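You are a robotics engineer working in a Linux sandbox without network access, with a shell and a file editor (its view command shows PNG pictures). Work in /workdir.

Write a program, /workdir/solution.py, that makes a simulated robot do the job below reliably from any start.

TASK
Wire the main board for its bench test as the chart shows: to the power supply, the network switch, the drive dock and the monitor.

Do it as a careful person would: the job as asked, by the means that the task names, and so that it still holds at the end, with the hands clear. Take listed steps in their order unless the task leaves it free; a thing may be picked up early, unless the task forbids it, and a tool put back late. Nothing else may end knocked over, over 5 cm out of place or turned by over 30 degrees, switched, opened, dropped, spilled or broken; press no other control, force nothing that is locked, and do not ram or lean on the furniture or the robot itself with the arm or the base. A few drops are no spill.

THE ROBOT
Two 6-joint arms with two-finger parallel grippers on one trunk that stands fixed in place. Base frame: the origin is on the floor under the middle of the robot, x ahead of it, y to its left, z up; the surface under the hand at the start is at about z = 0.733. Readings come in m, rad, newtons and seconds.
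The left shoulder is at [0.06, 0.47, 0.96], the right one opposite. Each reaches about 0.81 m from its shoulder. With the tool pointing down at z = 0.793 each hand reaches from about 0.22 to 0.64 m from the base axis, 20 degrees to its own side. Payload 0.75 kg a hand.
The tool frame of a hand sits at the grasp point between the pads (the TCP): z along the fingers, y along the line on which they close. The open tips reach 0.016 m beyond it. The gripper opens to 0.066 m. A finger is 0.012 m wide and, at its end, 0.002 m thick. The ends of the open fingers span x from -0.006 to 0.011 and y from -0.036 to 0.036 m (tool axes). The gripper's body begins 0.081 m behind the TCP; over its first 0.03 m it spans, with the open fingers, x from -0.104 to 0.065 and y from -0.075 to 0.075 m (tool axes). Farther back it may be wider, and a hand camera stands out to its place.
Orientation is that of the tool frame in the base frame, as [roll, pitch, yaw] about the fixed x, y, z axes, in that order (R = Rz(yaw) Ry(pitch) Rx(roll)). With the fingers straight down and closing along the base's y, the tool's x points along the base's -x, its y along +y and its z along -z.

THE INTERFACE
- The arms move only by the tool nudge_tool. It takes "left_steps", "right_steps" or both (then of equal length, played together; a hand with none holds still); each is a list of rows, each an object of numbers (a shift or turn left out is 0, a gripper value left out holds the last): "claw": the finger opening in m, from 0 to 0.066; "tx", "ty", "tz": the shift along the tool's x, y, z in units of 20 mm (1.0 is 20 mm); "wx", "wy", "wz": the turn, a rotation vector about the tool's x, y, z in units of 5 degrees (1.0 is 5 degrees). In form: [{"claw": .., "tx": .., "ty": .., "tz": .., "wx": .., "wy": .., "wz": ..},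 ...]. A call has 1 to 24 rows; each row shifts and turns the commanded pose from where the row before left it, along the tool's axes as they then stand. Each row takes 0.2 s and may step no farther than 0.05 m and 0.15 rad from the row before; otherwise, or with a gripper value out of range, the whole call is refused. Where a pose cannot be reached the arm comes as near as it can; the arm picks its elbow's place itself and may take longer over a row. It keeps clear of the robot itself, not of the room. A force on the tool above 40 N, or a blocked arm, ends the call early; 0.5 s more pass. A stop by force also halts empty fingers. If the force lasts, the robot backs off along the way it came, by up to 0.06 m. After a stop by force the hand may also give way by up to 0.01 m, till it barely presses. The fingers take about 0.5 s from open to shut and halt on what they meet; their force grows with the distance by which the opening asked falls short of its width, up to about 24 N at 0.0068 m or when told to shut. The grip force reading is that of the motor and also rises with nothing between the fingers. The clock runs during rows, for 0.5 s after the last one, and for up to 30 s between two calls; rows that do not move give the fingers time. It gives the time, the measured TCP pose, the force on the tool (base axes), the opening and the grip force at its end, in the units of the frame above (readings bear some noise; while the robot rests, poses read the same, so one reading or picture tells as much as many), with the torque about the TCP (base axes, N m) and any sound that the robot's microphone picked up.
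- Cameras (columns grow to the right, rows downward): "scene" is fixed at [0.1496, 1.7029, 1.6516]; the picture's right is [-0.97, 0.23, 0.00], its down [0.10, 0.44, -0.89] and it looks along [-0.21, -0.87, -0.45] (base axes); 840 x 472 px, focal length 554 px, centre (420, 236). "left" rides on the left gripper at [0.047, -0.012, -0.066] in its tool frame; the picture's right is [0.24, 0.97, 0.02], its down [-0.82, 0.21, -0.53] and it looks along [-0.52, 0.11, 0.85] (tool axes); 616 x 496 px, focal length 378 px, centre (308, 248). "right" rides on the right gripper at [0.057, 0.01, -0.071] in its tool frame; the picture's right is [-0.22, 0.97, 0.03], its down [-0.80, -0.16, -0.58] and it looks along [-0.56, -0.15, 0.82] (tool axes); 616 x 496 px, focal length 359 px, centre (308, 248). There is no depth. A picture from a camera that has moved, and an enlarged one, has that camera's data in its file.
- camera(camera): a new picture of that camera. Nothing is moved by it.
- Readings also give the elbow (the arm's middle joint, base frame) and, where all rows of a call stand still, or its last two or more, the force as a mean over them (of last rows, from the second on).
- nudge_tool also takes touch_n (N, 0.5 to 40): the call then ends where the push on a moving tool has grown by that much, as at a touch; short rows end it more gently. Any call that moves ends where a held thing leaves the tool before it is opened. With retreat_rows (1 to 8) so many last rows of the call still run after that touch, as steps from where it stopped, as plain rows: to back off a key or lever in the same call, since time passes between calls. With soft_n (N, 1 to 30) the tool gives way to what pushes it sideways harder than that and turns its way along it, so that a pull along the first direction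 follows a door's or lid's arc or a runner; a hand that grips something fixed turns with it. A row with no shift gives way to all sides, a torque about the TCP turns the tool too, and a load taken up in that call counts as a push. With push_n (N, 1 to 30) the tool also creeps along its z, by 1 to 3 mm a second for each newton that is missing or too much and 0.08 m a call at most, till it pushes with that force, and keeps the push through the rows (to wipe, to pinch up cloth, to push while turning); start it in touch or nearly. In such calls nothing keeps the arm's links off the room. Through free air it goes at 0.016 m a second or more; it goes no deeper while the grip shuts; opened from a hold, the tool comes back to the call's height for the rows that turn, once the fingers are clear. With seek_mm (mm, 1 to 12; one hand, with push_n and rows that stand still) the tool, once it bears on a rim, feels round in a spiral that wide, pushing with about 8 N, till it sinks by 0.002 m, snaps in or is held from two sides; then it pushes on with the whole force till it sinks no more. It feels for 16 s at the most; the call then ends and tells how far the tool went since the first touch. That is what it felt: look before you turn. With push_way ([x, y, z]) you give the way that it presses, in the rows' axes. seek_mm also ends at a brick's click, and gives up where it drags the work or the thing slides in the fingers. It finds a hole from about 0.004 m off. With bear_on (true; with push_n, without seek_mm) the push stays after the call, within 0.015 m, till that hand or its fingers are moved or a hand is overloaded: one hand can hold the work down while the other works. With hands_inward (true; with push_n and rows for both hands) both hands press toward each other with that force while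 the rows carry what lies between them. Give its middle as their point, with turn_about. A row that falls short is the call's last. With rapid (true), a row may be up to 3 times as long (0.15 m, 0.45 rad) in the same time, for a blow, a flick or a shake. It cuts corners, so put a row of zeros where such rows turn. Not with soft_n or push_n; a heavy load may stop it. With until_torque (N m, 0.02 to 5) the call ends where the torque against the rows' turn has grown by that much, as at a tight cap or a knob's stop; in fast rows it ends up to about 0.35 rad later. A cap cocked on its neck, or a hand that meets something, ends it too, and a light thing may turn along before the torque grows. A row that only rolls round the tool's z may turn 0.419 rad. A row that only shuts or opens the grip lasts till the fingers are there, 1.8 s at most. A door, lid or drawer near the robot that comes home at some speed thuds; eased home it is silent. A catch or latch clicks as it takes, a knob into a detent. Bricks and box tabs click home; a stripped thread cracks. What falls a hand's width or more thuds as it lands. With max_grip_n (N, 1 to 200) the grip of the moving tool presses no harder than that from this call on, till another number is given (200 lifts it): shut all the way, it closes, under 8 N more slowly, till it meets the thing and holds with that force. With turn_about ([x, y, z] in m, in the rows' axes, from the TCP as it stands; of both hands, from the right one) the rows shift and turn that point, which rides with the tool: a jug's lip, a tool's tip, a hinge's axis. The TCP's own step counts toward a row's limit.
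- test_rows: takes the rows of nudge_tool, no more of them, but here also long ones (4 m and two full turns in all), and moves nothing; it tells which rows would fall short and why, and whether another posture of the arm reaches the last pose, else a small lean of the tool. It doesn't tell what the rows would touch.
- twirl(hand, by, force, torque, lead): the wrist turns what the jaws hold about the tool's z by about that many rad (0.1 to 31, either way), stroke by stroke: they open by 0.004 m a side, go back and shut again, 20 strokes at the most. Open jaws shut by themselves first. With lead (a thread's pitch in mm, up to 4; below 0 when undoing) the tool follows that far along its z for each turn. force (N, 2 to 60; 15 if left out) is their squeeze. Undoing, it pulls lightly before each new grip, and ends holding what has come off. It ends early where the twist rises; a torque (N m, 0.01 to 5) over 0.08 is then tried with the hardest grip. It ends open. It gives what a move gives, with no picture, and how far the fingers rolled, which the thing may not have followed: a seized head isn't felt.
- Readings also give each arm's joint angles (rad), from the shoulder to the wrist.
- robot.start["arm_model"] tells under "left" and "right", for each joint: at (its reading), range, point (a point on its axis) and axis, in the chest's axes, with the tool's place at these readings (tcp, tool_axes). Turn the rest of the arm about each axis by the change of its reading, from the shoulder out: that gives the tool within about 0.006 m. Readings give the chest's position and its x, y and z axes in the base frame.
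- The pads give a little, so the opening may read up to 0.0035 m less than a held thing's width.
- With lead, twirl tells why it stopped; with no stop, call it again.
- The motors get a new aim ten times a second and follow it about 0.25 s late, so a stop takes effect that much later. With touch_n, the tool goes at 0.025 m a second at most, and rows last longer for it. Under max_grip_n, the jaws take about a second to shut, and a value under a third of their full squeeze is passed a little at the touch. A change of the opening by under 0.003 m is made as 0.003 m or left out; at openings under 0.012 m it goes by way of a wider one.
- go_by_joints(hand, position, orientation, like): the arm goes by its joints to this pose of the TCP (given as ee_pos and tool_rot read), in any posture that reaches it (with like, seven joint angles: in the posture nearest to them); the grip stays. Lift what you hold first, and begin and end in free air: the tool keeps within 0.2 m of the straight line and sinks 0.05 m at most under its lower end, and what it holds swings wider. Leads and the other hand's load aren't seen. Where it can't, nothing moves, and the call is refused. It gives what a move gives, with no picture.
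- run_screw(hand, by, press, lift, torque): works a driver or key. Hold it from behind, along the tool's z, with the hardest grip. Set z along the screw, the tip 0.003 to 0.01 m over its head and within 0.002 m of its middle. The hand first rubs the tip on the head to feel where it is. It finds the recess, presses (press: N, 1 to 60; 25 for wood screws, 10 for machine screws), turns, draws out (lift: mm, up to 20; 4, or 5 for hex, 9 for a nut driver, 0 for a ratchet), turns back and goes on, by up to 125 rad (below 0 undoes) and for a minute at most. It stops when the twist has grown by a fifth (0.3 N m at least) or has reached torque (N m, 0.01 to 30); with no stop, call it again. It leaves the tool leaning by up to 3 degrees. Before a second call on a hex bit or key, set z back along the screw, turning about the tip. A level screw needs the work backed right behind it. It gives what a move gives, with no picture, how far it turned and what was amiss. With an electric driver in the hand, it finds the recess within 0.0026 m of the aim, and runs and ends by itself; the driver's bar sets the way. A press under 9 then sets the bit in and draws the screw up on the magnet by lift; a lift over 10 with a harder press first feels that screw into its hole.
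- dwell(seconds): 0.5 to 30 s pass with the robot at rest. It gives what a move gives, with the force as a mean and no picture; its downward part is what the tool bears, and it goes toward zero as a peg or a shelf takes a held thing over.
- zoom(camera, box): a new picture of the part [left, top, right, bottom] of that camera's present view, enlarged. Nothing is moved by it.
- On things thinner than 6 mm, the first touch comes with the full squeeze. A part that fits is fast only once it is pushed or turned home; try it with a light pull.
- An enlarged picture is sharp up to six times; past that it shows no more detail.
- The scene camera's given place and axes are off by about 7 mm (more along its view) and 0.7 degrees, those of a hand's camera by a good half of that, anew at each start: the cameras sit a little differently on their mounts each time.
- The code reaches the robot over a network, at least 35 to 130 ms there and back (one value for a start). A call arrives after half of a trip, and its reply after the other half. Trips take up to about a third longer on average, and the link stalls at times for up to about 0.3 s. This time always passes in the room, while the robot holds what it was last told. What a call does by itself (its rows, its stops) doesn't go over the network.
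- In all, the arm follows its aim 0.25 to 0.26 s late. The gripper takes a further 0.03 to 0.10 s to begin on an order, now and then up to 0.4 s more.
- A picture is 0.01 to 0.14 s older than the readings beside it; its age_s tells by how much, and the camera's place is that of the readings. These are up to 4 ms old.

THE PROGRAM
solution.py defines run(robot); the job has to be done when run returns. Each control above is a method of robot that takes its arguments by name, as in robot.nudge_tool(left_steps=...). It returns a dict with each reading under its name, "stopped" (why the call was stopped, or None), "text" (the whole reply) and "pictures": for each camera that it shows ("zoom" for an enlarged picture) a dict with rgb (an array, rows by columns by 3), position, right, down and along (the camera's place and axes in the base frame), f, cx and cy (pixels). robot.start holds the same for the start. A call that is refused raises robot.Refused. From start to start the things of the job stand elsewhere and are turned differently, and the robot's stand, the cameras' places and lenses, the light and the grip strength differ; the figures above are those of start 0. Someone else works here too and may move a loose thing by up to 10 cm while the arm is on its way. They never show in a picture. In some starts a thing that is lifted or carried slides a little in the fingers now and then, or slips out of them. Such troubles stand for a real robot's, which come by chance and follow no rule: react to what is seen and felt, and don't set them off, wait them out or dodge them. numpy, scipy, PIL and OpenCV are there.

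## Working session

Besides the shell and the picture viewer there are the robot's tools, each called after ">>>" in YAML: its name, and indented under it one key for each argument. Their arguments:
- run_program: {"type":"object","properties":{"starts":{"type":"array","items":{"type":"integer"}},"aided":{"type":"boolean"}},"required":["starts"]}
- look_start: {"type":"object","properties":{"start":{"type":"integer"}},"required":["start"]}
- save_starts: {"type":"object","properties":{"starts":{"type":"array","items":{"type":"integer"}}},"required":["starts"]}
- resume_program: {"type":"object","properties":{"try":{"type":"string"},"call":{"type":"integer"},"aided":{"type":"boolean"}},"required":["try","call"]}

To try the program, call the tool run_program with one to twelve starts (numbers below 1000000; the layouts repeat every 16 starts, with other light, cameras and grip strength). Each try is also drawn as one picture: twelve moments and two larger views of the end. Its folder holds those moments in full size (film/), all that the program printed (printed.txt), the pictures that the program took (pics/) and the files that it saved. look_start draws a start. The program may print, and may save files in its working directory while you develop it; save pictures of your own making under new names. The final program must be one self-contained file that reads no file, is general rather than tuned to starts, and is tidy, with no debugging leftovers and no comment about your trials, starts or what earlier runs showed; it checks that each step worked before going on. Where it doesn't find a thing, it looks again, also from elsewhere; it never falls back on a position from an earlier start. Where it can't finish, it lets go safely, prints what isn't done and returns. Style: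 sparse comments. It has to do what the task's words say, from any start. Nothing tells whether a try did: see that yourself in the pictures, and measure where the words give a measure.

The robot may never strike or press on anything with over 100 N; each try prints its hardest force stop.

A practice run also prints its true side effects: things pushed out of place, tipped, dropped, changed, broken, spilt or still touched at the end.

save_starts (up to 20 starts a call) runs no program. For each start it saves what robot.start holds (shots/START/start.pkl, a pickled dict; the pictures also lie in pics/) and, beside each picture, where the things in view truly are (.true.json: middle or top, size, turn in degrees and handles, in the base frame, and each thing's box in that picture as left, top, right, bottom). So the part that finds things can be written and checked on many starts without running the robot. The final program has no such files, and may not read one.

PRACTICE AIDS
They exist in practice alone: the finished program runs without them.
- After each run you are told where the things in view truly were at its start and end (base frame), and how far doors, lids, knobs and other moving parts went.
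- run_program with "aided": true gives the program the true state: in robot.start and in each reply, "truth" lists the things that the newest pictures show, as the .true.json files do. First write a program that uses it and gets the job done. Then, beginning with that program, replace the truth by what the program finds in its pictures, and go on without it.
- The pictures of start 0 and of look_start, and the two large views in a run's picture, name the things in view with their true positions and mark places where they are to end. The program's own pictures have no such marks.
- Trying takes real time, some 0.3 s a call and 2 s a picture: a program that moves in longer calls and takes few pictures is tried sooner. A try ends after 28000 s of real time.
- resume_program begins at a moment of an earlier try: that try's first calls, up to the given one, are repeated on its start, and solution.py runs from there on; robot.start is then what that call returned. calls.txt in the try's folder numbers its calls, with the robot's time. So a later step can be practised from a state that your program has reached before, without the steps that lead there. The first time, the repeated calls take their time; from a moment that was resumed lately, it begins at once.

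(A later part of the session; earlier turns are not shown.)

```bash
cd /workdir && cat src/30_kin.py
```

```text
# ---------------------------------------------------------------- arms

COMPLIANCE = 1 / np.array([75.0, 250, 280, 60, 115, 40])  # rad per N m
LEASH = 0.048  # how far the waist may be led ahead of the tool before the arm counts as blocked


class Kinematics:
    """A six-joint arm with a spherical wrist, from the robot's own description of it."""

    def __init__(self, model, chest):
        axes = np.array(model["axis"])
        self.shoulder, elbow, wrist = np.array(model["point"])[[1, 3, 5]] + chest
        self.upper, self.fore = norm(elbow - self.shoulder), norm(wrist - elbow)
        self.hand = norm(np.add(model["tcp"], chest) - wrist)
        out = np.cross(axes[1], [0, 0, 1]) @ (elbow - self.shoulder)
        self.upper_zero = np.arctan2(elbow[2] - self.shoulder[2], out) + model["at"][1]
        self.sense = np.sign(axes[0, 2])
        self.lowest = model["range"][1][1] - 0.005

    def forward(self, q):
        upper, fore = self.upper_zero - q[1], np.pi / 2 - q[1] - q[2]
        swing = turn([0, 0, self.sense * q[0]])
        wrist = swing @ [self.upper * np.cos(upper) + self.fore * np.cos(fore), 0,
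                         self.upper * np.sin(upper) + self.fore * np.sin(fore)]
        M = (swing @ turn([0, -fore, 0]) @ turn([self.sense * q[3], 0, 0]) @ turn([0, q[4], 0])
             @ turn([self.sense * q[5], 0, 0]))
        return frame(M[:, ::-1] * (-1, 1, 1), self.shoulder + wrist + self.hand * M[:, 0])

    def wrist(self, T):
        return T[:3, 3] - self.hand * T[:3, 2] - self.shoulder

    def stretch(self, T):
        return norm(self.wrist(T)) / (self.upper + self.fore)

    def joints(self, T):
        """The posture with the wrist bent downward."""
        w = self.wrist(T)
        d, a, b = norm(w), self.upper, self.fore
        azimuth, rise = np.arctan2(w[1], w[0]), np.arcsin(w[2] / d)
        upper = rise + np.arccos(np.clip((a * a + d * d - b * b) / (2 * a * d), -1, 1))
        fore = rise - np.arccos(np.clip((b * b + d * d - a * a) / (2 * b * d), -1, 1))
        M = (turn([0, 0, azimuth]) @ turn([0, -fore, 0])).T @ np.c_[T[:3, 2], T[:3, 1], -T[:3, 0]]
        lift = self.upper_zero - upper
        roll, twist = np.arctan2(M[1, 0], -M[2, 0]), np.arctan2(M[0, 1], M[0, 2])
        return np.array([self.sense * azimuth, lift, np.pi / 2 - lift - fore, self.sense * roll,
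                         np.arccos(np.clip(M[0, 0], -1, 1)), self.sense * (wrap(roll + twist) - roll)])

    def jacobian(self, q):
        """Shift and turn of the tool, in its own axes, per turn of each joint."""
        T = self.forward(q)
        return np.array([offset(T, self.forward(q + d)) for d in 1e-5 * np.eye(6)]).T / 1e-5

    def route(self, a, b, step):
        """Postures from a to b that keep the TCP on a straight line."""
        start, end = self.forward(a)[:3, 3], self.forward(b)[:3, 3]
        n = int(max(norm(end - start) / step, abs(b - a).max() / (4 * step))) + 1
        postures = []
        for u in np.arange(1, n + 1) / n:
            q = a + u * (b - a)
            for _ in range(2):
                J = self.jacobian(q)[:3, :3]
                miss = apply(inv(self.forward(q)), start + u * (end - start))
                q[:3] += np.linalg.solve(J.T @ J + 1e-3 * np.eye(3), J.T @ miss)
            postures.append(q)
        return postures


def tool_turn(heading, pitch):
    """Fingers pointing down and, by pitch, forward along the heading; the camera is behind them."""
    return turn([0, 0, heading]) @ turn([0, -pitch, 0]) @ np.diag([-1.0, 1, -1])


@functools.cache
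def hand_points(opening):
    """Points on the hand, in tool axes, with the fingers this many mm apart."""
    points = []
    for z in (15, 8, 0, -10, -20, -35, -50, -65, -80):
        up = min(15 - z, 65)
        for x in np.linspace(-2.2 - 0.35 * up, 7.8 + 0.25 * up, 3):
            points += [(x, side * (opening / 2 + y), z) for side in (1, -1) for y in (0, 2 + min(0.42 * up, 22))]
    for box in ([(-24, 24), (-75, 75), (-103, -81)], [(-30, 42), (-32, 32), (-230, -100)],
                [(-118, -30), (-28, 28), (-137, -99)]):
        points += itertools.product(*(np.linspace(a, b, int((b - a) / 25) + 2) for a, b in box))
    return np.array(points) * MM


def as_row(d):
    return dict(zip(("tx", "ty", "tz", "wx", "wy", "wz"), np.r_[d[:3] / 0.02, d[3:] / (5 * DEG)].tolist()))


class Arm:
    """One arm with its camera. Poses given and returned are true ones, not those that the motors read."""

    def __init__(self, robot, hand):
        self.robot, self.hand, self.reply = robot, hand, robot.start
        self.kin = Kinematics(robot.start["arm_model"][hand], np.array(robot.start["chest position"]))
        self.take(robot.start)
        self.command = self.read
        self.lens = View(robot.start["pictures"][hand])
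        self.given_mount = inv(self.read) @ self.lens.pose
        self.errors = np.zeros(13)  # six joint offsets, shoulder sag, camera mount
        self.drag = np.zeros((2, 6))  # correction of the lag, for falling and rising joints
        self.command_known = False
        self.other = None

    def take(self, reply):
        self.reply = reply
        self.read = frame(Rotation.from_euler("xyz", reply[self.hand + "_tool_rot"]).as_matrix(),
                          reply[self.hand + "_ee_pos"])
        self.q = self.kin.joints(self.read)
        self.width = reply[self.hand + "_gripper_width"]
        self.force = np.array(reply[self.hand + "_force"])

    def reach(self, q):
        return self.kin.upper * np.cos(self.kin.upper_zero - q[1]) + self.kin.fore * np.sin(q[1] + q[2])

    def misread(self, q):
        return self.errors[:6] + np.eye(6)[1] * self.errors[6] * self.reach(q)

    def true_pose(self, q):
        return self.kin.forward(q + self.misread(q))

    def posture(self, T):
        q = self.kin.joints(T)
        return q - self.misread(q - self.misread(q))

    @property
    def pose(self):
        return self.true_pose(self.q)

    @property
    def mount(self):
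        return moved(self.given_mount, self.errors[7:])

    def lag(self, q, way):
        """Where each joint comes to rest against its command, by weight and friction, after moving this way."""
        r = self.reach(q)
        sag = np.array([0, 0.045 * r, 0.0065, 0, 0.002, 0])
        friction = np.array([0.0028, 0.002 + 0.026 * r, 0.0075, 0.002, 0.0035, 0.0025])
        return sag - way * friction + self.drag.mean(axis=0) + way * (self.drag[1] - self.drag[0]) / 2

    def jump(self, T):
        """A move by joints through free air; it also makes the commanded pose known again."""
        q = self.posture(T)
        T = self.kin.forward(q)
        self.take(self.robot.go_by_joints(
            hand=self.hand, position=T[:3, 3].tolist(), like=np.insert(q, 2, 0).tolist(),
            orientation=Rotation.from_matrix(T[:3, :3]).as_euler("xyz").tolist()))
        self.command, self.command_known = T, True

    def play(self, commands):
        """Sends joint commands as rows. False if the robot stopped on the way."""
        rows = []
        for q in commands:
            goal = self.kin.forward(q)
            d = offset(self.command, goal)
            for left in range(int(max(norm(d[:3]) / 0.045, norm(d[3:]) / 0.14)) + 1, 0, -1):
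                d = offset(self.command, goal) / left
                rows.append(as_row(d))
                self.command = moved(self.command, d)
        for k in range(0, len(rows), 24):
            self.take(self.robot.nudge_tool(**{self.hand + "_steps": rows[k:k + 24]}))
            if self.reply["stopped"] or "out of reach" in self.reply["text"]:
                self.other.take(self.reply)
                for arm in (self, self.other) if self.reply["stopped"] else (self,):
                    spring = COMPLIANCE * (arm.levers(arm.q) @ arm.force) * (not self.reply["stopped"])
                    arm.command, arm.command_known = arm.kin.forward(arm.q - arm.lag(arm.q, 0) - spring), False
                return False
        return True

    def move(self, *poses, step=0.02, free=True):
        """Goes through the poses, leading each joint by its lag, which moves through free air refine."""
        q, way, commands = self.q, np.zeros(6), []
        for T in poses:
            for ahead in self.kin.route(q, self.posture(T), step):
                way = np.clip(way + (ahead - q) / 0.0006, -1, 1)
                q = ahead
                commands.append(q - self.lag(q, way))
        q0 = self.q  #D
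        if not self.play(commands):
            return False
        TRACE.append(("move", self.hand, q0, q, way, commands[-1], self.q, free, self.command_known, len(TAP.calls) if TAP else 0))  #D
        if free and self.command_known:
            miss = np.clip(self.q - q, -0.005, 0.005) * (abs(way) == 1)
            self.drag = np.clip(self.drag + miss * np.where([way < 0, way > 0], 0.4, 0.15), -0.012, 0.012)
        return True

    def settle(self, T, within, tries=4):
        drag = self.drag
        for _ in range(tries):
            d = offset(self.pose, T)
            if norm(d[:3]) < within and norm(d[3:]) < 15 * within:
                break
            self.move(T, step=0.01)
        if norm(offset(self.pose, T)[:3]) > 2 * within:
            self.drag = drag

    def levers(self, q):
        """Joint torques per force at the fingertips (base axes)."""
        J = self.kin.jacobian(q)
        return (J[:3].T + np.cross(J[3:].T, FINGERTIP)) @ self.kin.forward(q)[:3, :3].T

    def bear(self, T, force, way, wiggles=(), onward=0.0015):
        """Aims at T against a load, after leaning with each of the further forces in turn.

        Returns how much more force along the way was needed, or None if stopped.
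        """
        q = self.posture(T)
        levers = self.levers(q)
        round_waist, most = levers[0] / norm(levers[0]), LEASH / COMPLIANCE[0] / max(norm(levers[0]), 0.5) ** 2
        force = force + round_waist * (np.clip(force @ round_waist, -most, most) - force @ round_waist)
        loads = [(force + extra, np.clip(levers @ extra / 0.3, -1, 1)) for extra in wiggles for _ in range(2)]
        loads.append((force, np.clip((self.posture(frame(p=onward * way) @ T) - self.q) / 0.0012, -1, 1)))
        commands = [q - self.lag(q, sense) + COMPLIANCE * (levers @ load) for load, sense in loads]
        if min(map(self.room, commands)) < 0 or abs(q[5]) > 3.08 or not self.play(commands):
            return None
        lever = levers @ way
        return lever @ (q - self.q) / (lever @ (COMPLIANCE * lever))

    def relax(self):
        self.play([self.q - self.lag(self.q, 0)])

    def room(self, q):
        """How far the shoulder is from its stop, or the elbow from being straight."""
        return min(self.kin.lowest - q[1], self.kin.upper_zero + q[2] - np.pi / 2 - 0.16)

    def strain(self, T):
        """A cost for working at T; infinite if the arm cannot."""
        q, lens = self.posture(T), (T @ self.given_mount)[:3, 3] - self.kin.shoulder
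        if lens[0] < 0.165 and lens[2] < -0.1:  # the camera would meet the robot's base plate
            return np.inf
        if self.room(q) < 0.03 or q[2] > 2.9 or not 0.1 < q[4] < 2.1 or abs(q[3]) > 2.4 or abs(q[5]) > 2.95:
            return np.inf
        return float(3 * ramp(self.room(q), 0.2, 0.03) ** 2 + 3 * ramp(self.kin.stretch(T), 0.92, 0.99) ** 2
                     + 5 * ramp(q[4], 0.4, 0.1) ** 2 + ramp(abs(q[3]), 1.5, 2.4) + 6 * ramp(q[2], 2.5, 2.9) ** 2)

    def body(self, T, opening):
        lens = self.mount[:3, 3] + 0.013 * np.vstack([np.eye(3), -np.eye(3)])
        return apply(T, np.vstack([hand_points(round(opening / MM)), lens]))

    def forearm(self, T):
        q = self.kin.joints(T)
        elbow = turn([0, 0, self.kin.sense * q[0]]) @ turn([0, q[1] - self.kin.upper_zero, 0])[:, 0] * self.kin.upper
        return self.kin.shoulder + np.linspace(elbow, self.kin.wrist(T), 12)

    def claw(self, opening):
        self.take(self.robot.nudge_tool(**{self.hand + "_steps": [{"claw": float(opening)}] * 2}))

    def picture(self, reply, name):
        view = View(reply["pictures"][name])
        self.q = view.q = self.kin.joints(view.pose @ inv(self.given_mount))
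        view.arm, view.pose, view.opening = self, self.pose @ self.mount, self.width
        return view

    def look(self, points=None, margin=25):
        """A picture, enlarged about these points if any are given."""
        if points is None:
            return self.picture(self.robot.camera(camera=self.hand), self.hand)
        size = np.array(self.lens.grey.shape[::-1])
        uv = np.clip(self.lens.project(inv(self.pose @ self.mount), points), 0, size)
        half = size / 2 * np.clip(((np.ptp(uv, axis=0) + 2 * margin) / size).max(), 1 / 5, 1)
        middle = np.clip((uv.min(axis=0) + uv.max(axis=0)) / 2, half, size - half)
        box = np.r_[middle - half, middle + half].round().astype(int).tolist()
        return self.picture(self.robot.zoom(camera=self.hand, box=box), "zoom")
```

```bash
cd /workdir && cat src/10_panel.py src/20_plug.py; head -c 900 src/90_lettering.py; echo; tail -c 300 src/90_lettering.py
```

```text
# ---------------------------------------------------------------- pictures

class View:
    def __init__(self, picture):
        self.rgb = np.asarray(picture["rgb"], np.float32)
        self.f = picture["f"]
        self.K = np.array([[self.f, 0, picture["cx"] - 0.5], [0, self.f, picture["cy"] - 0.5], [0, 0, 1]])
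        axes = np.array([picture["right"], picture["down"], picture["along"]], float).T
        self.pose = frame(Rotation.from_matrix(axes).as_matrix(), picture["position"])
        self.grey = self.rgb.min(axis=2)
        self.arm, self.q, self.opening, self.plugs = None, None, OPEN, {}

    def project(self, T, points):
        c = apply(T, points)
        return c[..., :2] / np.maximum(c[..., 2:], 1e-3) * self.f + self.K[:2, 2]

    def inside(self, uv, margin=0):
        return np.all((uv >= margin) & (uv <= np.array(self.grey.shape[::-1]) - 1 - margin), axis=-1)

    def jacobian(self, T, points):
        """Pixel motion of the points per shift and turn of T in its own axes."""
        c = apply(T, points)
        by_point = np.zeros((len(c), 2, 3))
        by_point[:, 0, 0] = by_point[:, 1, 1] = self.f / c[:, 2]
        by_point[:, :, 2] = -self.f * c[:, :2] / c[:, 2:] ** 2
        by_shift = by_point @ T[:3, :3]
        return np.concatenate([by_shift, np.cross(points[:, None], by_shift)], axis=2)

    def face_on(self, T, corner, size, step):
        """The plane x = 0 of T as seen from the front; corner is the y, z of its first pixel."""
        H = self.K @ np.c_[-T[:3, 1] * step, -T[:3, 2] * step, apply(T, (0, *corner))]
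        shrink = step * self.f / max(T[2, 3], 0.03)
        grey = cv2.GaussianBlur(self.grey, (0, 0), 0.4 * shrink) if shrink > 1.2 else self.grey
        return cv2.warpPerspective(grey, H, size, flags=cv2.INTER_LINEAR | cv2.WARP_INVERSE_MAP,
                                   borderMode=cv2.BORDER_REPLICATE)


def robust_step(J, error, spread, T, prior, slack):
    """One Gauss-Newton step on pixel errors, pulled toward a prior pose that has this slack in mm and degrees."""
    w = 1 / (1 + (error / (2.5 * spread)) ** 2) ** 2 / spread ** 2
    stiff = 1 / (np.repeat([MM, DEG], 3) * slack) ** 2
    normal = (J.T * w) @ J + np.diag(stiff)
    return moved(T, np.linalg.solve(normal, (J.T * w) @ error + stiff * offset(T, prior)))


def blur(image, sigma):
    return cv2.GaussianBlur(image, (0, 0), sigma)


def vertex(a, b, c):
    return np.clip(0.5 * (a - c) / (a - 2 * b + c - 1e-9), -1, 1)


# ---------------------------------------------------------------- panels

def sockets_of(name):
    return {c: lead.board_y if name == "board" else 0 for c, lead in CHART.items()
            if name in ("board", lead.device)}


@functools.cache
def panel_image(name, step):
    """Drawing of a panel at step mm a pixel, the y, z of its first pixel, and its marks."""
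    (_, width, height), words = PANELS[name]
    y0, z0 = width / 2 - 2, height - SOCKET_Z - 2
    y, z = np.meshgrid(np.arange(y0, -y0 - 0.1, -0.25), np.arange(z0, 1.9 - SOCKET_Z, -0.25))
    ground = {"supply": 1.0, "switch": 0.15}.get(name, 0.03)
    image = np.full(y.shape, ground, np.float32)
    lettering = cv2.imdecode(np.frombuffer(base64.b64decode(LETTERING), np.uint8), cv2.IMREAD_GRAYSCALE) > 0
    column = sum(8 * w + 1 for n in list(PANELS)[:list(PANELS).index(name)] for _, _, w in PANELS[n].words)
    marks = []
    for wy, wz, w in words:
        r, c = round(4 * (z0 - wz - 6)), round(4 * (y0 - wy - w))
        image[r:r + 49, c:c + 8 * w + 1][lettering[:, column:column + 8 * w + 1]] = name != "supply"
        column += 8 * w + 1
        marks += [(v, wz, 5, 6) for v in np.linspace(wy - w + 5, wy + w - 5, round((w - 5) / 2.5) + 1)]
    for colour, sy in sockets_of(name).items():
        w, h = np.divide(CHART[colour].hole, 2)
        d = np.hypot(y - sy, z) - w if colour == "red" else np.maximum(abs(y - sy) - w, abs(z) - h)
        if name == "board":
            image[(abs(y - sy) < 13) & (abs(z) < 10.5)] = 0.6
        for edge, value in ((0.6, 0.75), (0, 0.0)):
            image += np.clip(0.5 + 4 * (edge - d), 0, 1) * (value - image)
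        marks.append((sy, 0, w + 2.5, h + 2.5))
    if name == "supply":
        image[(abs(y) < 40.7) & (z > 38) & (z < 76)] = 0.1
    pick = round(step * 4)
    return blur(image, 0.9 * pick)[::pick, ::pick].copy(), (y0, z0), marks


def match_marks(view, name, T, step, reach):
    image, (y0, z0), marks = panel_image(name, step)
    r = round(reach / step)
    size = (image.shape[1] + 2 * r, image.shape[0] + 2 * r)
    seen = blur(view.face_on(T, ((y0 + r * step) * MM, (z0 + r * step) * MM), size, step * MM), 0.8)
    coarse = T[2, 3] / view.f / (step * MM)
    image = blur(image, 0.7 * coarse) if coarse > 0.7 else image
    points, found = [], []
    for y, z, w, h in marks:
        if not view.inside(view.project(T, np.array([(0, y - w, z - h), (0, y + w, z + h)]) * MM)).all():
            continue
        c0, c1, r0, r1 = (round(v / step) for v in (y0 - y - w, y0 - y + w, z0 - z - h, z0 - z + h))
        score = cv2.matchTemplate(seen[r0:r1 + 2 * r + 1, c0:c1 + 2 * r + 1], image[r0:r1 + 1, c0:c1 + 1],
                                  cv2.TM_CCOEFF_NORMED)
        _, best, _, (c, k) = cv2.minMaxLoc(score)
        if best > 0.75 and 0 < c < 2 * r and 0 < k < 2 * r:
            dy, dz = c - r + vertex(*score[k, c - 1:c + 2]), k - r + vertex(*score[k - 1:k + 2, c])
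            points.append((0.27 if z else 0, y, z))
            found.append((0, y - dy * step, z - dz * step))
    return np.reshape(points, (-1, 3)) * MM, np.reshape(found, (-1, 3)) * MM


def fit_panel(view, name, guess, reach=8, slack=(50, 50, 50, 10, 10, 10), least=6):
    """Pose of a panel in the camera (nominal scale) with its matched points and pixels, or None."""
    if guess[2, 3] < 0.04:
        return None
    T = guess
    fine = 0.25 if T[2, 3] / view.f < 0.45 * MM else 0.5
    for step, span in ((0.5, reach), (0.5, 3), (fine, 1.5)):
        points, found = match_marks(view, name, T, step, span)
        if len(points) < min(least, 5):
            return None
        d = found - points
        allowed = 0.8 * MM + 0.08 * np.linalg.norm(points - points[:, None], axis=2)
        agree = np.linalg.norm(d - d[:, None], axis=2) < allowed
        keep = agree[agree.sum(axis=1).argmax()]
        points, pixels = points[keep], view.project(T, found[keep])
        for spread in np.array([4, 2, 1, 0.5, 0.25, 0.12]) * MM * view.f / T[2, 3]:
            error = (pixels - view.project(T, points)).ravel()
            T = robust_step(view.jacobian(T, points).reshape(-1, 6), error, max(spread * 0.6, 0.25), T, guess, slack)
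    good = np.linalg.norm(pixels - view.project(T, points), axis=1) < max(0.7, 0.25 * MM * view.f / T[2, 3])
    return (T, points[good], pixels[good]) if good.sum() >= least else None


def search_panel(view, name, table_z, headings, share=0.55):
    """Finds a panel anywhere in a picture by this share of its marks, standing about one of these headings."""
    step = 1.25
    image, (y0, z0), marks = panel_image(name, step)
    pattern = image - blur(image, 3)
    camera = view.pose[:3, 3]
    drop = (camera[2] - table_z) / MM - SOCKET_Z
    hits = []
    for heading in headings:
        for distance in 130 * 1.07 ** np.arange(20):
            T = inv(view.pose) @ upright(camera, heading) @ shift(distance * MM, 0, -drop * MM)
            wide, tall = 0.75 * distance, 20 + 0.11 * (distance + drop ** 2 / distance)
            size = (image.shape[1] + round(2 * wide / step), image.shape[0] + round(2 * tall / step))
            seen = view.face_on(T, ((y0 + wide) * MM, (z0 + tall) * MM), size, step * MM)
            seen = blur(np.sqrt(seen), 0.8)
            seen -= blur(seen, 3)
            seen[::2, ::2] += 0.3
            _, best, _, (c, r) = cv2.minMaxLoc(cv2.matchTemplate(seen, pattern, cv2.TM_CCOEFF_NORMED))
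            hits.append((best, T @ shift(0, (wide - c * step) * MM, (tall - r * step) * MM)))
    hits.sort(key=lambda hit: -hit[0])
    for _, T in hits[:8]:
        fit = fit_panel(view, name, T)
        fit = fit and fit_panel(view, name, fit[0])
        if fit and len(fit[1]) >= share * len(marks) and any(np.ptp(fit[1][:, 1:], axis=0) > (0.12, 0.02)):
            return fit
    return None


# ---------------------------------------------------------------- plugs and fingers

# Weights on log R, G, B that rise on a plug, and how far below the plug's own value its edge lies.
TINT = {
    "red": ((1, -1, 0), 0.2, 0.8),
    "yellow": ((0.3, 0.7, -1), 0.35, 0.8),
    "blue": ((-1, 0, 1.25), 0.17, 0.47),
    "white": ((2.2, 0, -1.2), 0.3, 0.7),
}
RELIEF = (10, 4.12, 3.0)
OPEN = 0.066
FINGERTIP = np.array([2.8, 0, 15]) * MM
FINGER_END = np.array([(-10.5, 2.3, -10), (-2.2, 0, 15), (7.8, 0, 15), (7.8, 1.5, 15), (11.8, 10.4, -5)]) * MM


def middle_of(plug):
    return apply(plug, (-15 * MM, 0, 0))


def ring(x, radius, n=36):
    a = np.linspace(0, 2 * np.pi, n, endpoint=False)
    return np.c_[np.full(n, x), radius * np.cos(a), radius * np.sin(a)]


@functools.cache
def plug_parts(colour):
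    """Convex point clouds of a plug's body, its strain relief and its metal tip."""
    length, width, height = CHART[colour].body
    arc = np.linspace(0, np.pi / 2, 5)
    if colour == "red":
        body = np.vstack([ring(x + sign * 0.9 * (np.sin(a) - 1), width / 2 + 0.9 * (np.cos(a) - 1))
                          for x, sign in ((0, 1), (-length, -1)) for a in arc])
    else:
        corner = np.array([(np.sin(a), np.cos(a) * np.cos(b), np.cos(a) * np.sin(b)) for a in arc for b in arc])
        corner = 2 * (corner - 1) + np.array([length, width, height]) / 2
        body = np.vstack([corner * (x, y, z) for x in (1, -1) for y in (1, -1) for z in (1, -1)])
        body[:, 0] -= length / 2
    relief = np.vstack([ring(-length, RELIEF[1]), ring(-length - RELIEF[0], RELIEF[2])])
    y, z = np.divide(CHART[colour].hole, 2) - 0.5
    return body * MM, relief * MM, np.array(list(itertools.product((0, CHART[colour].tip), (-y, y), (-z, z)))) * MM


def along_path(points, spacing):
    """Evenly spaced points on a polyline, with the direction at each."""
    run = np.r_[0, np.cumsum(np.linalg.norm(np.diff(points, axis=0), axis=1))]
    at = np.arange(spacing / 2, run[-1], spacing)
    k = np.searchsorted(run, at) - 1
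    way = (points[k + 1] - points[k]) / (run[k + 1] - run[k])[:, None]
    return points[k] + way * (at - run[k])[:, None], way


def normals_of(view, T, points, way):
    d = view.project(T, points + 0.1 * MM * way) - view.project(T, points)
    return np.c_[d[:, 1], -d[:, 0]] / (np.linalg.norm(d, axis=1, keepdims=True) + 1e-12)


def plug_outline(view, colour, T):
    """Points on the plug's outline and their outward normals in the picture."""
    clouds = plug_parts(colour)
    pixels = [view.project(T, cloud).astype(np.float32) for cloud in clouds]
    hulls = [cv2.convexHull(uv, returnPoints=False)[:, 0] for uv in pixels]
    margin = 0.8 * MM * view.f / max(T[2, 3], 0.02)
    points, normals = [], []
    for k in (0, 1):
        p, way = along_path(clouds[k][np.r_[hulls[k], hulls[k][0]]], MM)
        free = abs(way[:, 0]) >= 0.9 * k
        for other, gap in [(1 - k, margin), (2, 0)][:1 + (colour == "white")]:
            hull = pixels[other][hulls[other]]
            free &= [cv2.pointPolygonTest(hull, tuple(uv), True) < -gap for uv in view.project(T, p)]
        points.append(p[free])
        normals.append(normals_of(view, T, p, way)[free])
    return np.vstack(points), np.vstack(normals)


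def sample(image, uv):
    uv = np.asarray(uv, np.float32)
    return cv2.remap(image, uv[..., 0], uv[..., 1], cv2.INTER_LINEAR, borderMode=cv2.BORDER_REPLICATE)


def find_edges(view, field, uv, normals, reach, sharp=None):
    """Where the field falls along each normal, in pixels from uv, and whether it does."""
    t = np.arange(-round(reach) - 6, round(reach) + 7)
    rays = uv[:, None] + t[:, None] * normals[:, None]
    profile = sample(field, rays)
    fall = (profile[:, :-4] - profile[:, 4:]) * (0.5 + 0.5 * profile[:, :-4])
    j = (fall[:, 4:-4] * (1 - 0.5 * (t[6:-6] / (reach + 1)) ** 2)).argmax(axis=1) + 4
    rows = np.arange(len(uv))
    found = (fall[rows, j] > 0.22) & view.inside(uv, 3)
    if sharp is not None:
        colours = sample(sharp, rays)
        fall = np.linalg.norm(colours[:, 1:-3] - colours[:, 3:-1], axis=2)
        j = j - 2 + fall[rows[:, None], j[:, None] + np.arange(-2, 3)].argmax(axis=1)
    return t[j + 2] + vertex(fall[rows, j - 1], fall[rows, j], fall[rows, j + 1]), found


def ramp(value, zero, one):
    return np.clip((value - zero) / (one - zero), 0, 1)


def behind_fingers(mount, opening, points):
    """Which of these points, given in the camera's axes, the fingers hide."""
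    lens, points = mount[:3, 3], apply(mount, points)
    z = np.arange(14.8, -50, -2)[:, None] * MM
    share = (z - lens[2]) / (points[:, 2] - lens[2])
    rays = (points - lens)[:, :2] + (0, 0.7 * MM * np.sign(lens[1]))
    x, y = np.moveaxis(lens[:2] + share[..., None] * rays, -1, 0) / MM
    up, out = 15 - z / MM, abs(y) - opening / 2 / MM
    inside = (x > -2.2 - 0.33 * up) & (x < 8.2 + 0.2 * up) & (out > 0.1 * up) & (out < 1.8 + 0.445 * up)
    return (inside & (share > 0) & (share < 1)).any(axis=0)


def plug_field(view, colour, T, stricter=0.0):
    """1 where the picture has the colour of the plug that is thought to be at T, else 0."""
    weights, near, far = TINT[colour]
    logs = np.log(blur(view.rgb, 0.8) + (100 if colour == "red" else 15))
    tint = logs @ np.float32(weights)
    length, _, height = CHART[colour].body
    spots = np.array([[(-x * length, y, height / 2) for x in np.linspace(0.2, 0.85, 8)] for y in (-3, 0, 3)])
    uv = view.project(T, spots * MM)
    own = max(0.28, np.percentile(sample(tint, uv), 30)) if colour == "red" else np.percentile(sample(tint, uv), 60)
    unit = {"red": max(0.33, own), "yellow": max(1, own / 1.1)}.get(colour, 1)
    if colour == "white":
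        rear = view.project(T, np.array([[(-length, y, z) for y in (-8, -6, 6, 8)] for z in (0, 3)]) * MM)
        top, back = uv.mean(axis=(0, 1)), rear.mean(axis=(0, 1))
        rearward = ramp(np.indices(tint.shape[::-1]).T @ (back - top), top @ (back - top), back @ (back - top))
        own = own + rearward * np.clip(np.median(sample(tint, rear)) + 0.15 - own, -0.6, 0)
    field = ramp(tint, own - far * unit * (1 - stricter), own - near * unit * (1 - 1.3 * stricter))
    if colour == "white":
        warmth = logs[..., 0] - logs[..., 2]
        field *= ramp(warmth - np.median(sample(warmth, uv)), 0.5, 0.25)
    return field.astype(np.float32)


def fit_plug(view, colour, guess, slack, scale=None, reach=3, rear_only=False, gripped=False, mask=0, stricter=0.0):
    """Pose of a plug in the camera (nominal scale) and the share of its outline that was found.

    With the true scale given, what the fingers hide is left out. Reflections spoil the outline, too: that
    of the front near a socket, and that of a round plug between the fingers.
    """
    T = guess
    sharp = blur(view.rgb, 0.7)
    for stage, span in enumerate((reach, reach, reach * 0.7, 1.5, 1.5, 1.0, 0.7, 0.7)):
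        if T[2, 3] < 0.03:
            return guess, 0.0
        if stage in (0, 3):
            field = np.maximum(plug_field(view, colour, T, stricter), mask if colour == "white" else 0)
        per_mm = view.f * MM / T[2, 3]
        points, normals = plug_outline(view, colour, T)
        x = points[:, 0] / MM
        spoilt = rear_only & (x > -11) | (gripped and colour == "red") & (abs(x + 17) < 8)
        enough = 0.7 * np.sum(~spoilt)
        if scale:
            spoilt |= behind_fingers(view.arm.mount, view.opening, apply(T, points) * scale)
        points, normals = points[~spoilt], normals[~spoilt]
        error, found = find_edges(view, field, view.project(T, points), normals, max(2.5, span * per_mm),
                                  sharp if stage > 3 else None)
        J = np.einsum("nk,nkj->nj", normals, view.jacobian(T, points))
        T = robust_step(J[found], error[found], max(0.6, 0.2 * span * per_mm), T, guess, slack)
    return T, np.sum(found & (abs(error) < max(1.0, 0.3 * per_mm))) / max(len(points), enough)


def best_of(fits):
    return max(fits, key=lambda fit: fit[1])


def colour_masks(view, mat):
    """Soft masks of the four lead colours, judged against the colour of the mat."""
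    r, g, b = np.moveaxis(np.log(blur(view.rgb, 0.8) + 12) - np.log(mat + 12), 2, 0)
    warm, green = r - b, g - (r + b) / 2
    masks = {
        "red": np.minimum(ramp(r - g, 0.45, 0.75), ramp(green, -0.05, -0.2)),
        "yellow": np.minimum(ramp(g - b, 0.5, 0.8), ramp(r - g, -0.1, 0.05)),
        "blue": np.minimum(ramp(warm, -0.2, -0.45), ramp(b, -0.9, -0.6)),
        "white": np.min([ramp(r + 1.2 * warm, 0.35, 0.65), ramp(warm, 0.02, 0.1), ramp(warm, 0.7, 0.55),
                         ramp(r, -0.1, 0.1)], axis=0),
    }
    return {colour: mask.astype(np.float32) for colour, mask in masks.items()}


def best_cover(view, colour, mask, poses, reach=12):
    """Of these poses, each shifted about on the table, the one whose outline suits the mask, with its score."""
    steps = np.arange(-reach, reach + 1, 2) * MM
    shifts = np.array([(x, y, 0) for x in steps for y in steps]) @ view.pose[:3, :3]
    best = (-1, None)
    for T in poses:
        points, normals = plug_outline(view, colour, T)
        uv = view.project(np.eye(4), apply(T, points)[::2] + shifts[:, None])
        out = normals[::2] * 2 * MM * view.f / T[2, 3]
        score = (sample(mask, uv - out) - 0.8 * sample(mask, uv + out)).mean(axis=1)
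        if score.max() > best[0]:
            best = (score.max(), frame(p=shifts[score.argmax()]) @ T)
    return best


def lead_behind(view, mask, T):
    """How plainly, up to 1, a lead leaves the rear of a plug."""
    strip = np.array([[(x, y, 0) for x in range(-14, -1, 2)] for y in (0, -6, 6)]) * MM
    covers = [sample(mask, view.project(T @ frame(turn([0, -droop * DEG, bend * DEG]), (-0.04, 0, 0)), strip))
              for bend in range(-30, 31, 10) for droop in (-5, 5, 15)]
    return max((cover[0] - cover[1:].min(axis=0)).mean() for cover in covers)


def turned_round(view, mask, T):
    """The pose of a plug end for end, if its lead shows that it lies that way; else None."""
    other = T @ upright((-30 * MM, 0, 0), np.pi)
    note("  lead", lead_behind(view, mask, T), lead_behind(view, mask, other)) if lead_behind(view, mask, other) > 0.4 else None  #D
    return other if lead_behind(view, mask, other) > max(0.65, lead_behind(view, mask, T) + 0.35) else None


def foot_of(colour, plug, scale=1.0):
    return apply(plug, np.vstack(plug_parts(colour)) * scale)[:, 2].min()


def fit_tilted(view, camera, table_z, colour, mask, near, scale=None):
    """Fits a plug that is seen about where near is, but which its lead may have lifted or rolled."""
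    ray, poses = middle_of(near) - camera[:3, 3], []
    rolls = (0,) if colour == "red" else (0, 22, -22)
    for swing, pitch, roll in itertools.product(range(-36, 37, 12), (0, 12, 24), rolls):
        T = frame(turn([0, pitch * DEG, 0]) @ turn([roll * DEG, 0, 0])) @ shift(15 * MM)
        spot = camera[:3, 3] + ray * (table_z - foot_of(colour, T) - camera[2, 3]) / ray[2]
        poses.append(inv(camera) @ upright(spot, heading_of(near) + swing * DEG) @ T)
    T = best_cover(view, colour, mask, poses)[1]
    return fit_plug(view, colour, T, (3, 3, 1.5, 0.1 if colour == "red" else 8, 6, 8), scale, mask=mask)


def lying_plugs(view, camera, table_z, colour, mask, allowed, tilted):
    """World poses (nominal scale) of the plugs of one colour that lie on the table, with their quality."""
    length, width, height = CHART[colour].body
    z = table_z + height / 2 * MM
    corner = camera[:2, 3] + 0.2 * camera[:2, 2] - 0.3
    to_camera = inv(camera)
    H = view.K @ np.c_[to_camera[:3, :2] * MM, apply(to_camera, (*corner, z))]
    top = cv2.warpPerspective(mask, H, (600, 600), flags=cv2.INTER_LINEAR | cv2.WARP_INVERSE_MAP)
    thick = cv2.distanceTransform((top > 0.5).astype(np.uint8), cv2.DIST_L2, 5)
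    thickest = cv2.dilate(thick, np.ones((15, 15)))
    rows, columns = np.nonzero((thick > 0.33 * width) & (thick > thickest - 1) & (thickest < 20))
    spots = np.c_[corner + np.c_[columns, rows] * MM, np.full(len(rows), z)][np.argsort(-thick[rows, columns])]
    spots = spots[allowed(spots) & (apply(to_camera, spots)[:, 2] > 0.06)]
    plugs = []
    for _ in range(12):
        if not len(spots):
            break
        poses = [to_camera @ upright(spots[0], a * DEG) @ shift(length / 2 * MM) for a in range(0, 360, 10)]
        score, T = best_cover(view, colour, mask, poses)
        spots = spots[np.linalg.norm(spots - spots[0], axis=1) > 0.014]
        if score < 0.4:
            continue
        fit = functools.partial(fit_plug, view, colour, slack=(5, 5, 0.5, 1.5, 1, 8), mask=mask)
        T, quality = fit(T)
        if (other := turned_round(view, mask, T)) is not None:
            T, quality = fit(other)
        if quality < 0.8 and tilted:
            other, better = fit_tilted(view, camera, table_z, colour, mask, camera @ T)
            if better > quality + 0.08:
                T, quality = other, better - 0.08
        if quality > 0.45 or score > 0.55:
            plug = camera @ T
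            local = apply(inv(plug), spots) / MM
            spots = spots[(abs(local[:, 0] + length / 2 + 4) > length / 2 + 8) | (abs(local[:, 1]) > width / 2 + 3)]
            plugs.append((plug, quality))
    return plugs


def trace_lead(view, masks, colour, plug, height):
    """Frames along the lead behind a plug, x toward the plug, each with how much other leads crowd it."""
    def cover(mask, T, xs, ys):
        return sample(mask, view.project(inv(view.pose), around(T, xs, ys, (0,)))[None]).mean()

    others = sum(masks.values()) - masks[colour]
    T, spots = upright(apply(plug, (-0.04, 0, 0)), heading_of(plug)), []
    for _ in range(13):
        bends = [T @ upright((0, 0, 0), angle * DEG) for angle in sorted(range(-30, 31, 3), key=abs)]
        T = max(bends, key=lambda T: round(cover(masks[colour], T, (-4, -8, -12, -16), (-2, 0, 2)), 1))
        T = T @ shift(-0.009, 0, (height - T[2, 3]) / 3)
        if cover(masks[colour], T, (-4, 0, 4), (0,)) > 0.4:
            spots.append((T, cover(others, T, range(-24, 25, 2), range(-20, 21, 2))))
    return spots


def fit_fingers(view, bright, guess, opening):
    """Pose of the tool in the camera, from the dark fingertips in front of the brightest background seen."""
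    field = ramp(np.log(blur(bright, 0.8) + 15), np.log(55), np.log(135)).astype(np.float32)
    path = FINGER_END + (0, opening / 2, 0)
    points, way = (np.vstack(part) for part in zip(along_path(path[::-1], MM), along_path(path * (1, -1, 1), MM)))
    normals = -normals_of(view, guess, points, way)
    steps = np.arange(-9, 9.1, 1) * MM
    shifts = np.array([(x, y, z) for x in steps for y in steps for z in steps[::3]])
    uv = view.project(np.eye(4), apply(guess, points) + shifts[:, None])
    score = (sample(field, uv + 4 * normals) - sample(field, uv - 4 * normals)).mean(axis=1)
    T = frame(p=shifts[score.argmax()]) @ guess
    for span in (8, 6, 4, 3, 3):
        error, found = find_edges(view, 1 - field, view.project(T, points), normals, span, np.dstack([bright] * 2))
        J = np.einsum("nk,nkj->nj", normals, view.jacobian(T, points))
        T = robust_step(J[found], error[found], 0.25 * span, T, guess, (3, 3, 3, 0.1, 0.1, 0.1))
    return T, float(np.mean(found & (abs(error) < 1.5)))


# The printed words of PANELS side by side, as a PNG of 4 px a mm.
LETTERING = """
iVBORw0KGgoAAAANSUhEUgAACowAAAAxAQAAAADCQCS8AAAQZ0lEQVR42u3bv28cSXYH8Kprg3WBzNqQAY+1gP8BRsYYptn+U+TIKQ8OPAII
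dtEElqEcOjBu/40LDnARBKzkAKUXGN4SFFx4JSxg9Xn7uvx971V19wyHWnG0gWFzoONS4nC6+tP1471XdUo9v55fz6/n1/Pr+fV/9fVn/PVn
X3/BRzThf91d6URf26CaQel+auiwbLVaqXRErV/hbyb9FFfN9NWMuHK/7yd2npqds2py5k9w+I/OOaoT45VKXc7gznRPli7XDgr/fonvDnDp
8Jeq/W98nzP/VvoJSQ0zdpHujyCbnv60mRpLP3JBmThySw0uj9vI9Zbw7iu09CbnJ7eokOKr65Xt9ycFZ6B2CWkm0kE5E9BVCikazreD77z1
apDftCnzDeL9+Grz8BOS2ok0M6kZ6A+QtDQUHQGX55YyKeOKCn7c4Q23WfCfTkqdxw27e+n54nsXNiVn0mjRUnnUTErEYyHNRKq5bfTMCd8G
XUgdk+ZC2ua8v2B9Gl+rv132UlyykOJ/psfle81NUi4W0gwBNL2OMgIOX0yKexuF9FJZfPS7nP8UVVLrBg8OVzO+IZbeKavM7Q03K+Gf1pUU
jD2RRiGNDbWRSJuJdBRXvCvZ0FBLu4DbYtIgpNKhn/6iX7N4UtEk3eNKhp/tgtSXgc+kg5aGghSXp794U76InyPbn470ikk/0EUxvfeWn2k0
nnTyAFJvbm/ZrwdpXwd+W0hTaZGQNlE1kfsu94VmxJ3Z3vU28LXa
yvHNsD8pDTCQdvuR
6jJMYt17esLTGAupEtJ6CnomPS+k50LqdGzebySk9tMDn4bEiCC4HDKX0wbL14Wiao4aON2qALzKdrx0fxlpu+f/96CjdVkOZj/xYEMlHQpp
Pav/kPTk7OmkX3DKP01H/ffpYTnxKYIvIOXnTscgD5s9ztf/PR6JV7II1xVyJj1ZkA5Mqr8vxT0hNVE9vz7nST8gdWsuC54jkvhho15q0jPX
E0jtPPAtSK+kaPjDxkZJ80z6/Pr/9/ofzY4WdxD9vvUAAAAASUVORK5CYII=
"""
```

```bash
cd /workdir && ls v | head -50; ls shots | head -30; ls start0/pics; ls runs/029_start50/pics | head -30; ls runs/029_start50/film
```

```text
a.png
b.png
0
1
10
11
12
13
14
15
16
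17
18
19
2
3
4
5
6
7
8
9
000_left.json
000_left.png
000_right.json
000_right.png
000_scene.json
000_scene.png
000_left.json
000_left.png
000_right.json
000_right.png
000_scene.json
000_scene.png
005_left.json
005_left.png
007_left.json
007_left.png
010_left.json
010_left.png
012_left.json
012_left.png
014_left.json
014_left.png
017_left.json
017_left.png
019_left.json
019_left.png
022_left.json
022_left.png
026_right.json
026_right.png
028_right.json
028_right.png
031_right.json
031_right.png
033_right.json
033_right.png
00_0s.png
01_39s.png
02_87s.png
03_112s.png
04_156s.png
05_216s.png
06_299s.png
07_412s.png
08_566s.png
09_662s.png
10_773s.png
11_885s.png
```

View /workdir/runs/029_start65/film.png

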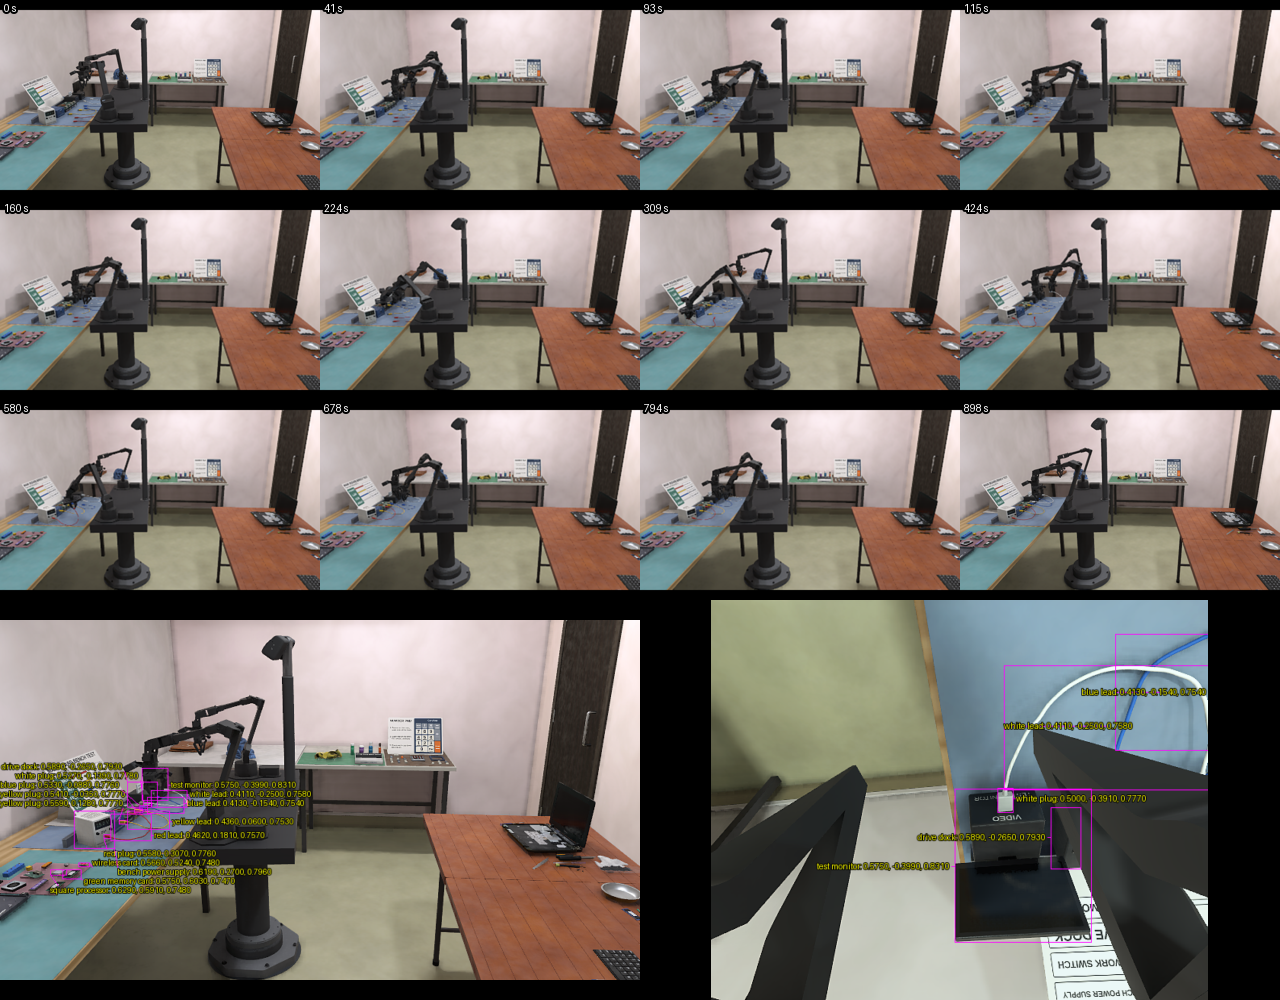

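```bash
cd /workdir && rm -f v/a.png && python3 - <<'E'
import cv2,numpy as np,glob
ims=[]
for r in ['029_start50','029_start58','029_start61','029_start65']:
    a=cv2.imread(f'runs/{r}/pics/000_scene.png')[130:330,30:230]
    ims.append(cv2.resize(a,(400,400),interpolation=cv2.INTER_CUBIC))
row1=np.hstack(ims)
ims=[]
for r,n in [('029_start50','022_left'),('029_start58','022_left'),('029_start61','000_left')]:
    a=cv2.imread(f'runs/{r}/pics/{n}.png'); a=cv2.rotate(a,cv2.ROTATE_180)
    ims.append(cv2.resize(a,(533,429)))
row2=np.hstack(ims); row2=cv2.copyMakeBorder(row2,0,0,0,1600-row2.shape[1],cv2.BORDER_CONSTANT)
cv2.imwrite('v/a.png',np.vstack([row1,row2]))
E
ls runs | head -30; ls runs/001*/pics | head -40
```

```text
002_start1
003_start0
004_start0
005_start0
005_start1
005_start10
005_start11
005_start2
005_start3
005_start4
005_start5
005_start6
005_start7
005_start8
005_start9
006_start13
007_start0
007_start1
008_start1
008_start4
008_start6
009_start1
009_start4
009_start6
010_start0
011_start0
012_start0
013_start0
014_start0
014_start1[ WARN:0@0.072] global loadsave.cpp:275 findDecoder imread_('runs/029_start58/pics/022_left.png'): can't open/read file: check file path/integrity
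Traceback (most recent call last):
  File "<stdin>", line 10, in <module>
cv2.error: OpenCV(4.12.0) /io/opencv/modules/imgproc/src/resize.cpp:4208: error: (-215:Assertion failed) !ssize.empty() in function 'resize'

ls: cannot access 'runs/001*/pics': No such file or directory
```

View /workdir/v/a.png

```text
The path /workdir/v/a.png does not exist. Please provide a valid path.
```

```bash
cd /workdir && ls runs/002_start1/pics | grep png | head -30 | xargs; ls runs/003_start0/pics | grep png | head -30 | xargs; ls runs/005_start3/pics | grep png | head -40 | xargs; df -h . | tail -1; du -sh runs
```

```text
000_left.png 000_right.png 000_scene.png
000_left.png 000_right.png 000_scene.png 007_right.png 010_right.png 011_zoom.png 015_right.png 016_zoom.png 019_right.png 020_zoom.png 024_left.png 025_zoom.png 028_left.png 029_zoom.png 030_zoom.png
000_left.png 000_right.png 000_scene.png 003_left.png 006_left.png 008_left.png 010_left.png 012_left.png 015_left.png 018_right.png 021_right.png 023_right.png 025_right.png 027_right.png 030_right.png
/dev/vda        252G   11G   71G  14% /
9.2G	runs
```

```bash
cd /workdir && rm -f v/a.png && python3 - <<'E'
import cv2,numpy as np,glob
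ims=[]
for s in range(16):
    a=cv2.imread(glob.glob(f'shots/{s}/pics/*scene.png')[0])[170:310,30:190]
    ims.append(cv2.resize(a,(400,350),interpolation=cv2.INTER_CUBIC))
cv2.imwrite('v/a.png',np.vstack([np.hstack(ims[i:i+4]) for i in range(0,8,4)]))
ims=[cv2.resize(cv2.imread(f'runs/003_start0/pics/{n}_zoom.png'),(600,480)) for n in ('011','025','029','030')]
cv2.imwrite('v/b.png',np.vstack([np.hstack(ims[:2]),np.hstack(ims[2:])]))
E
```

```text
(no output)
```

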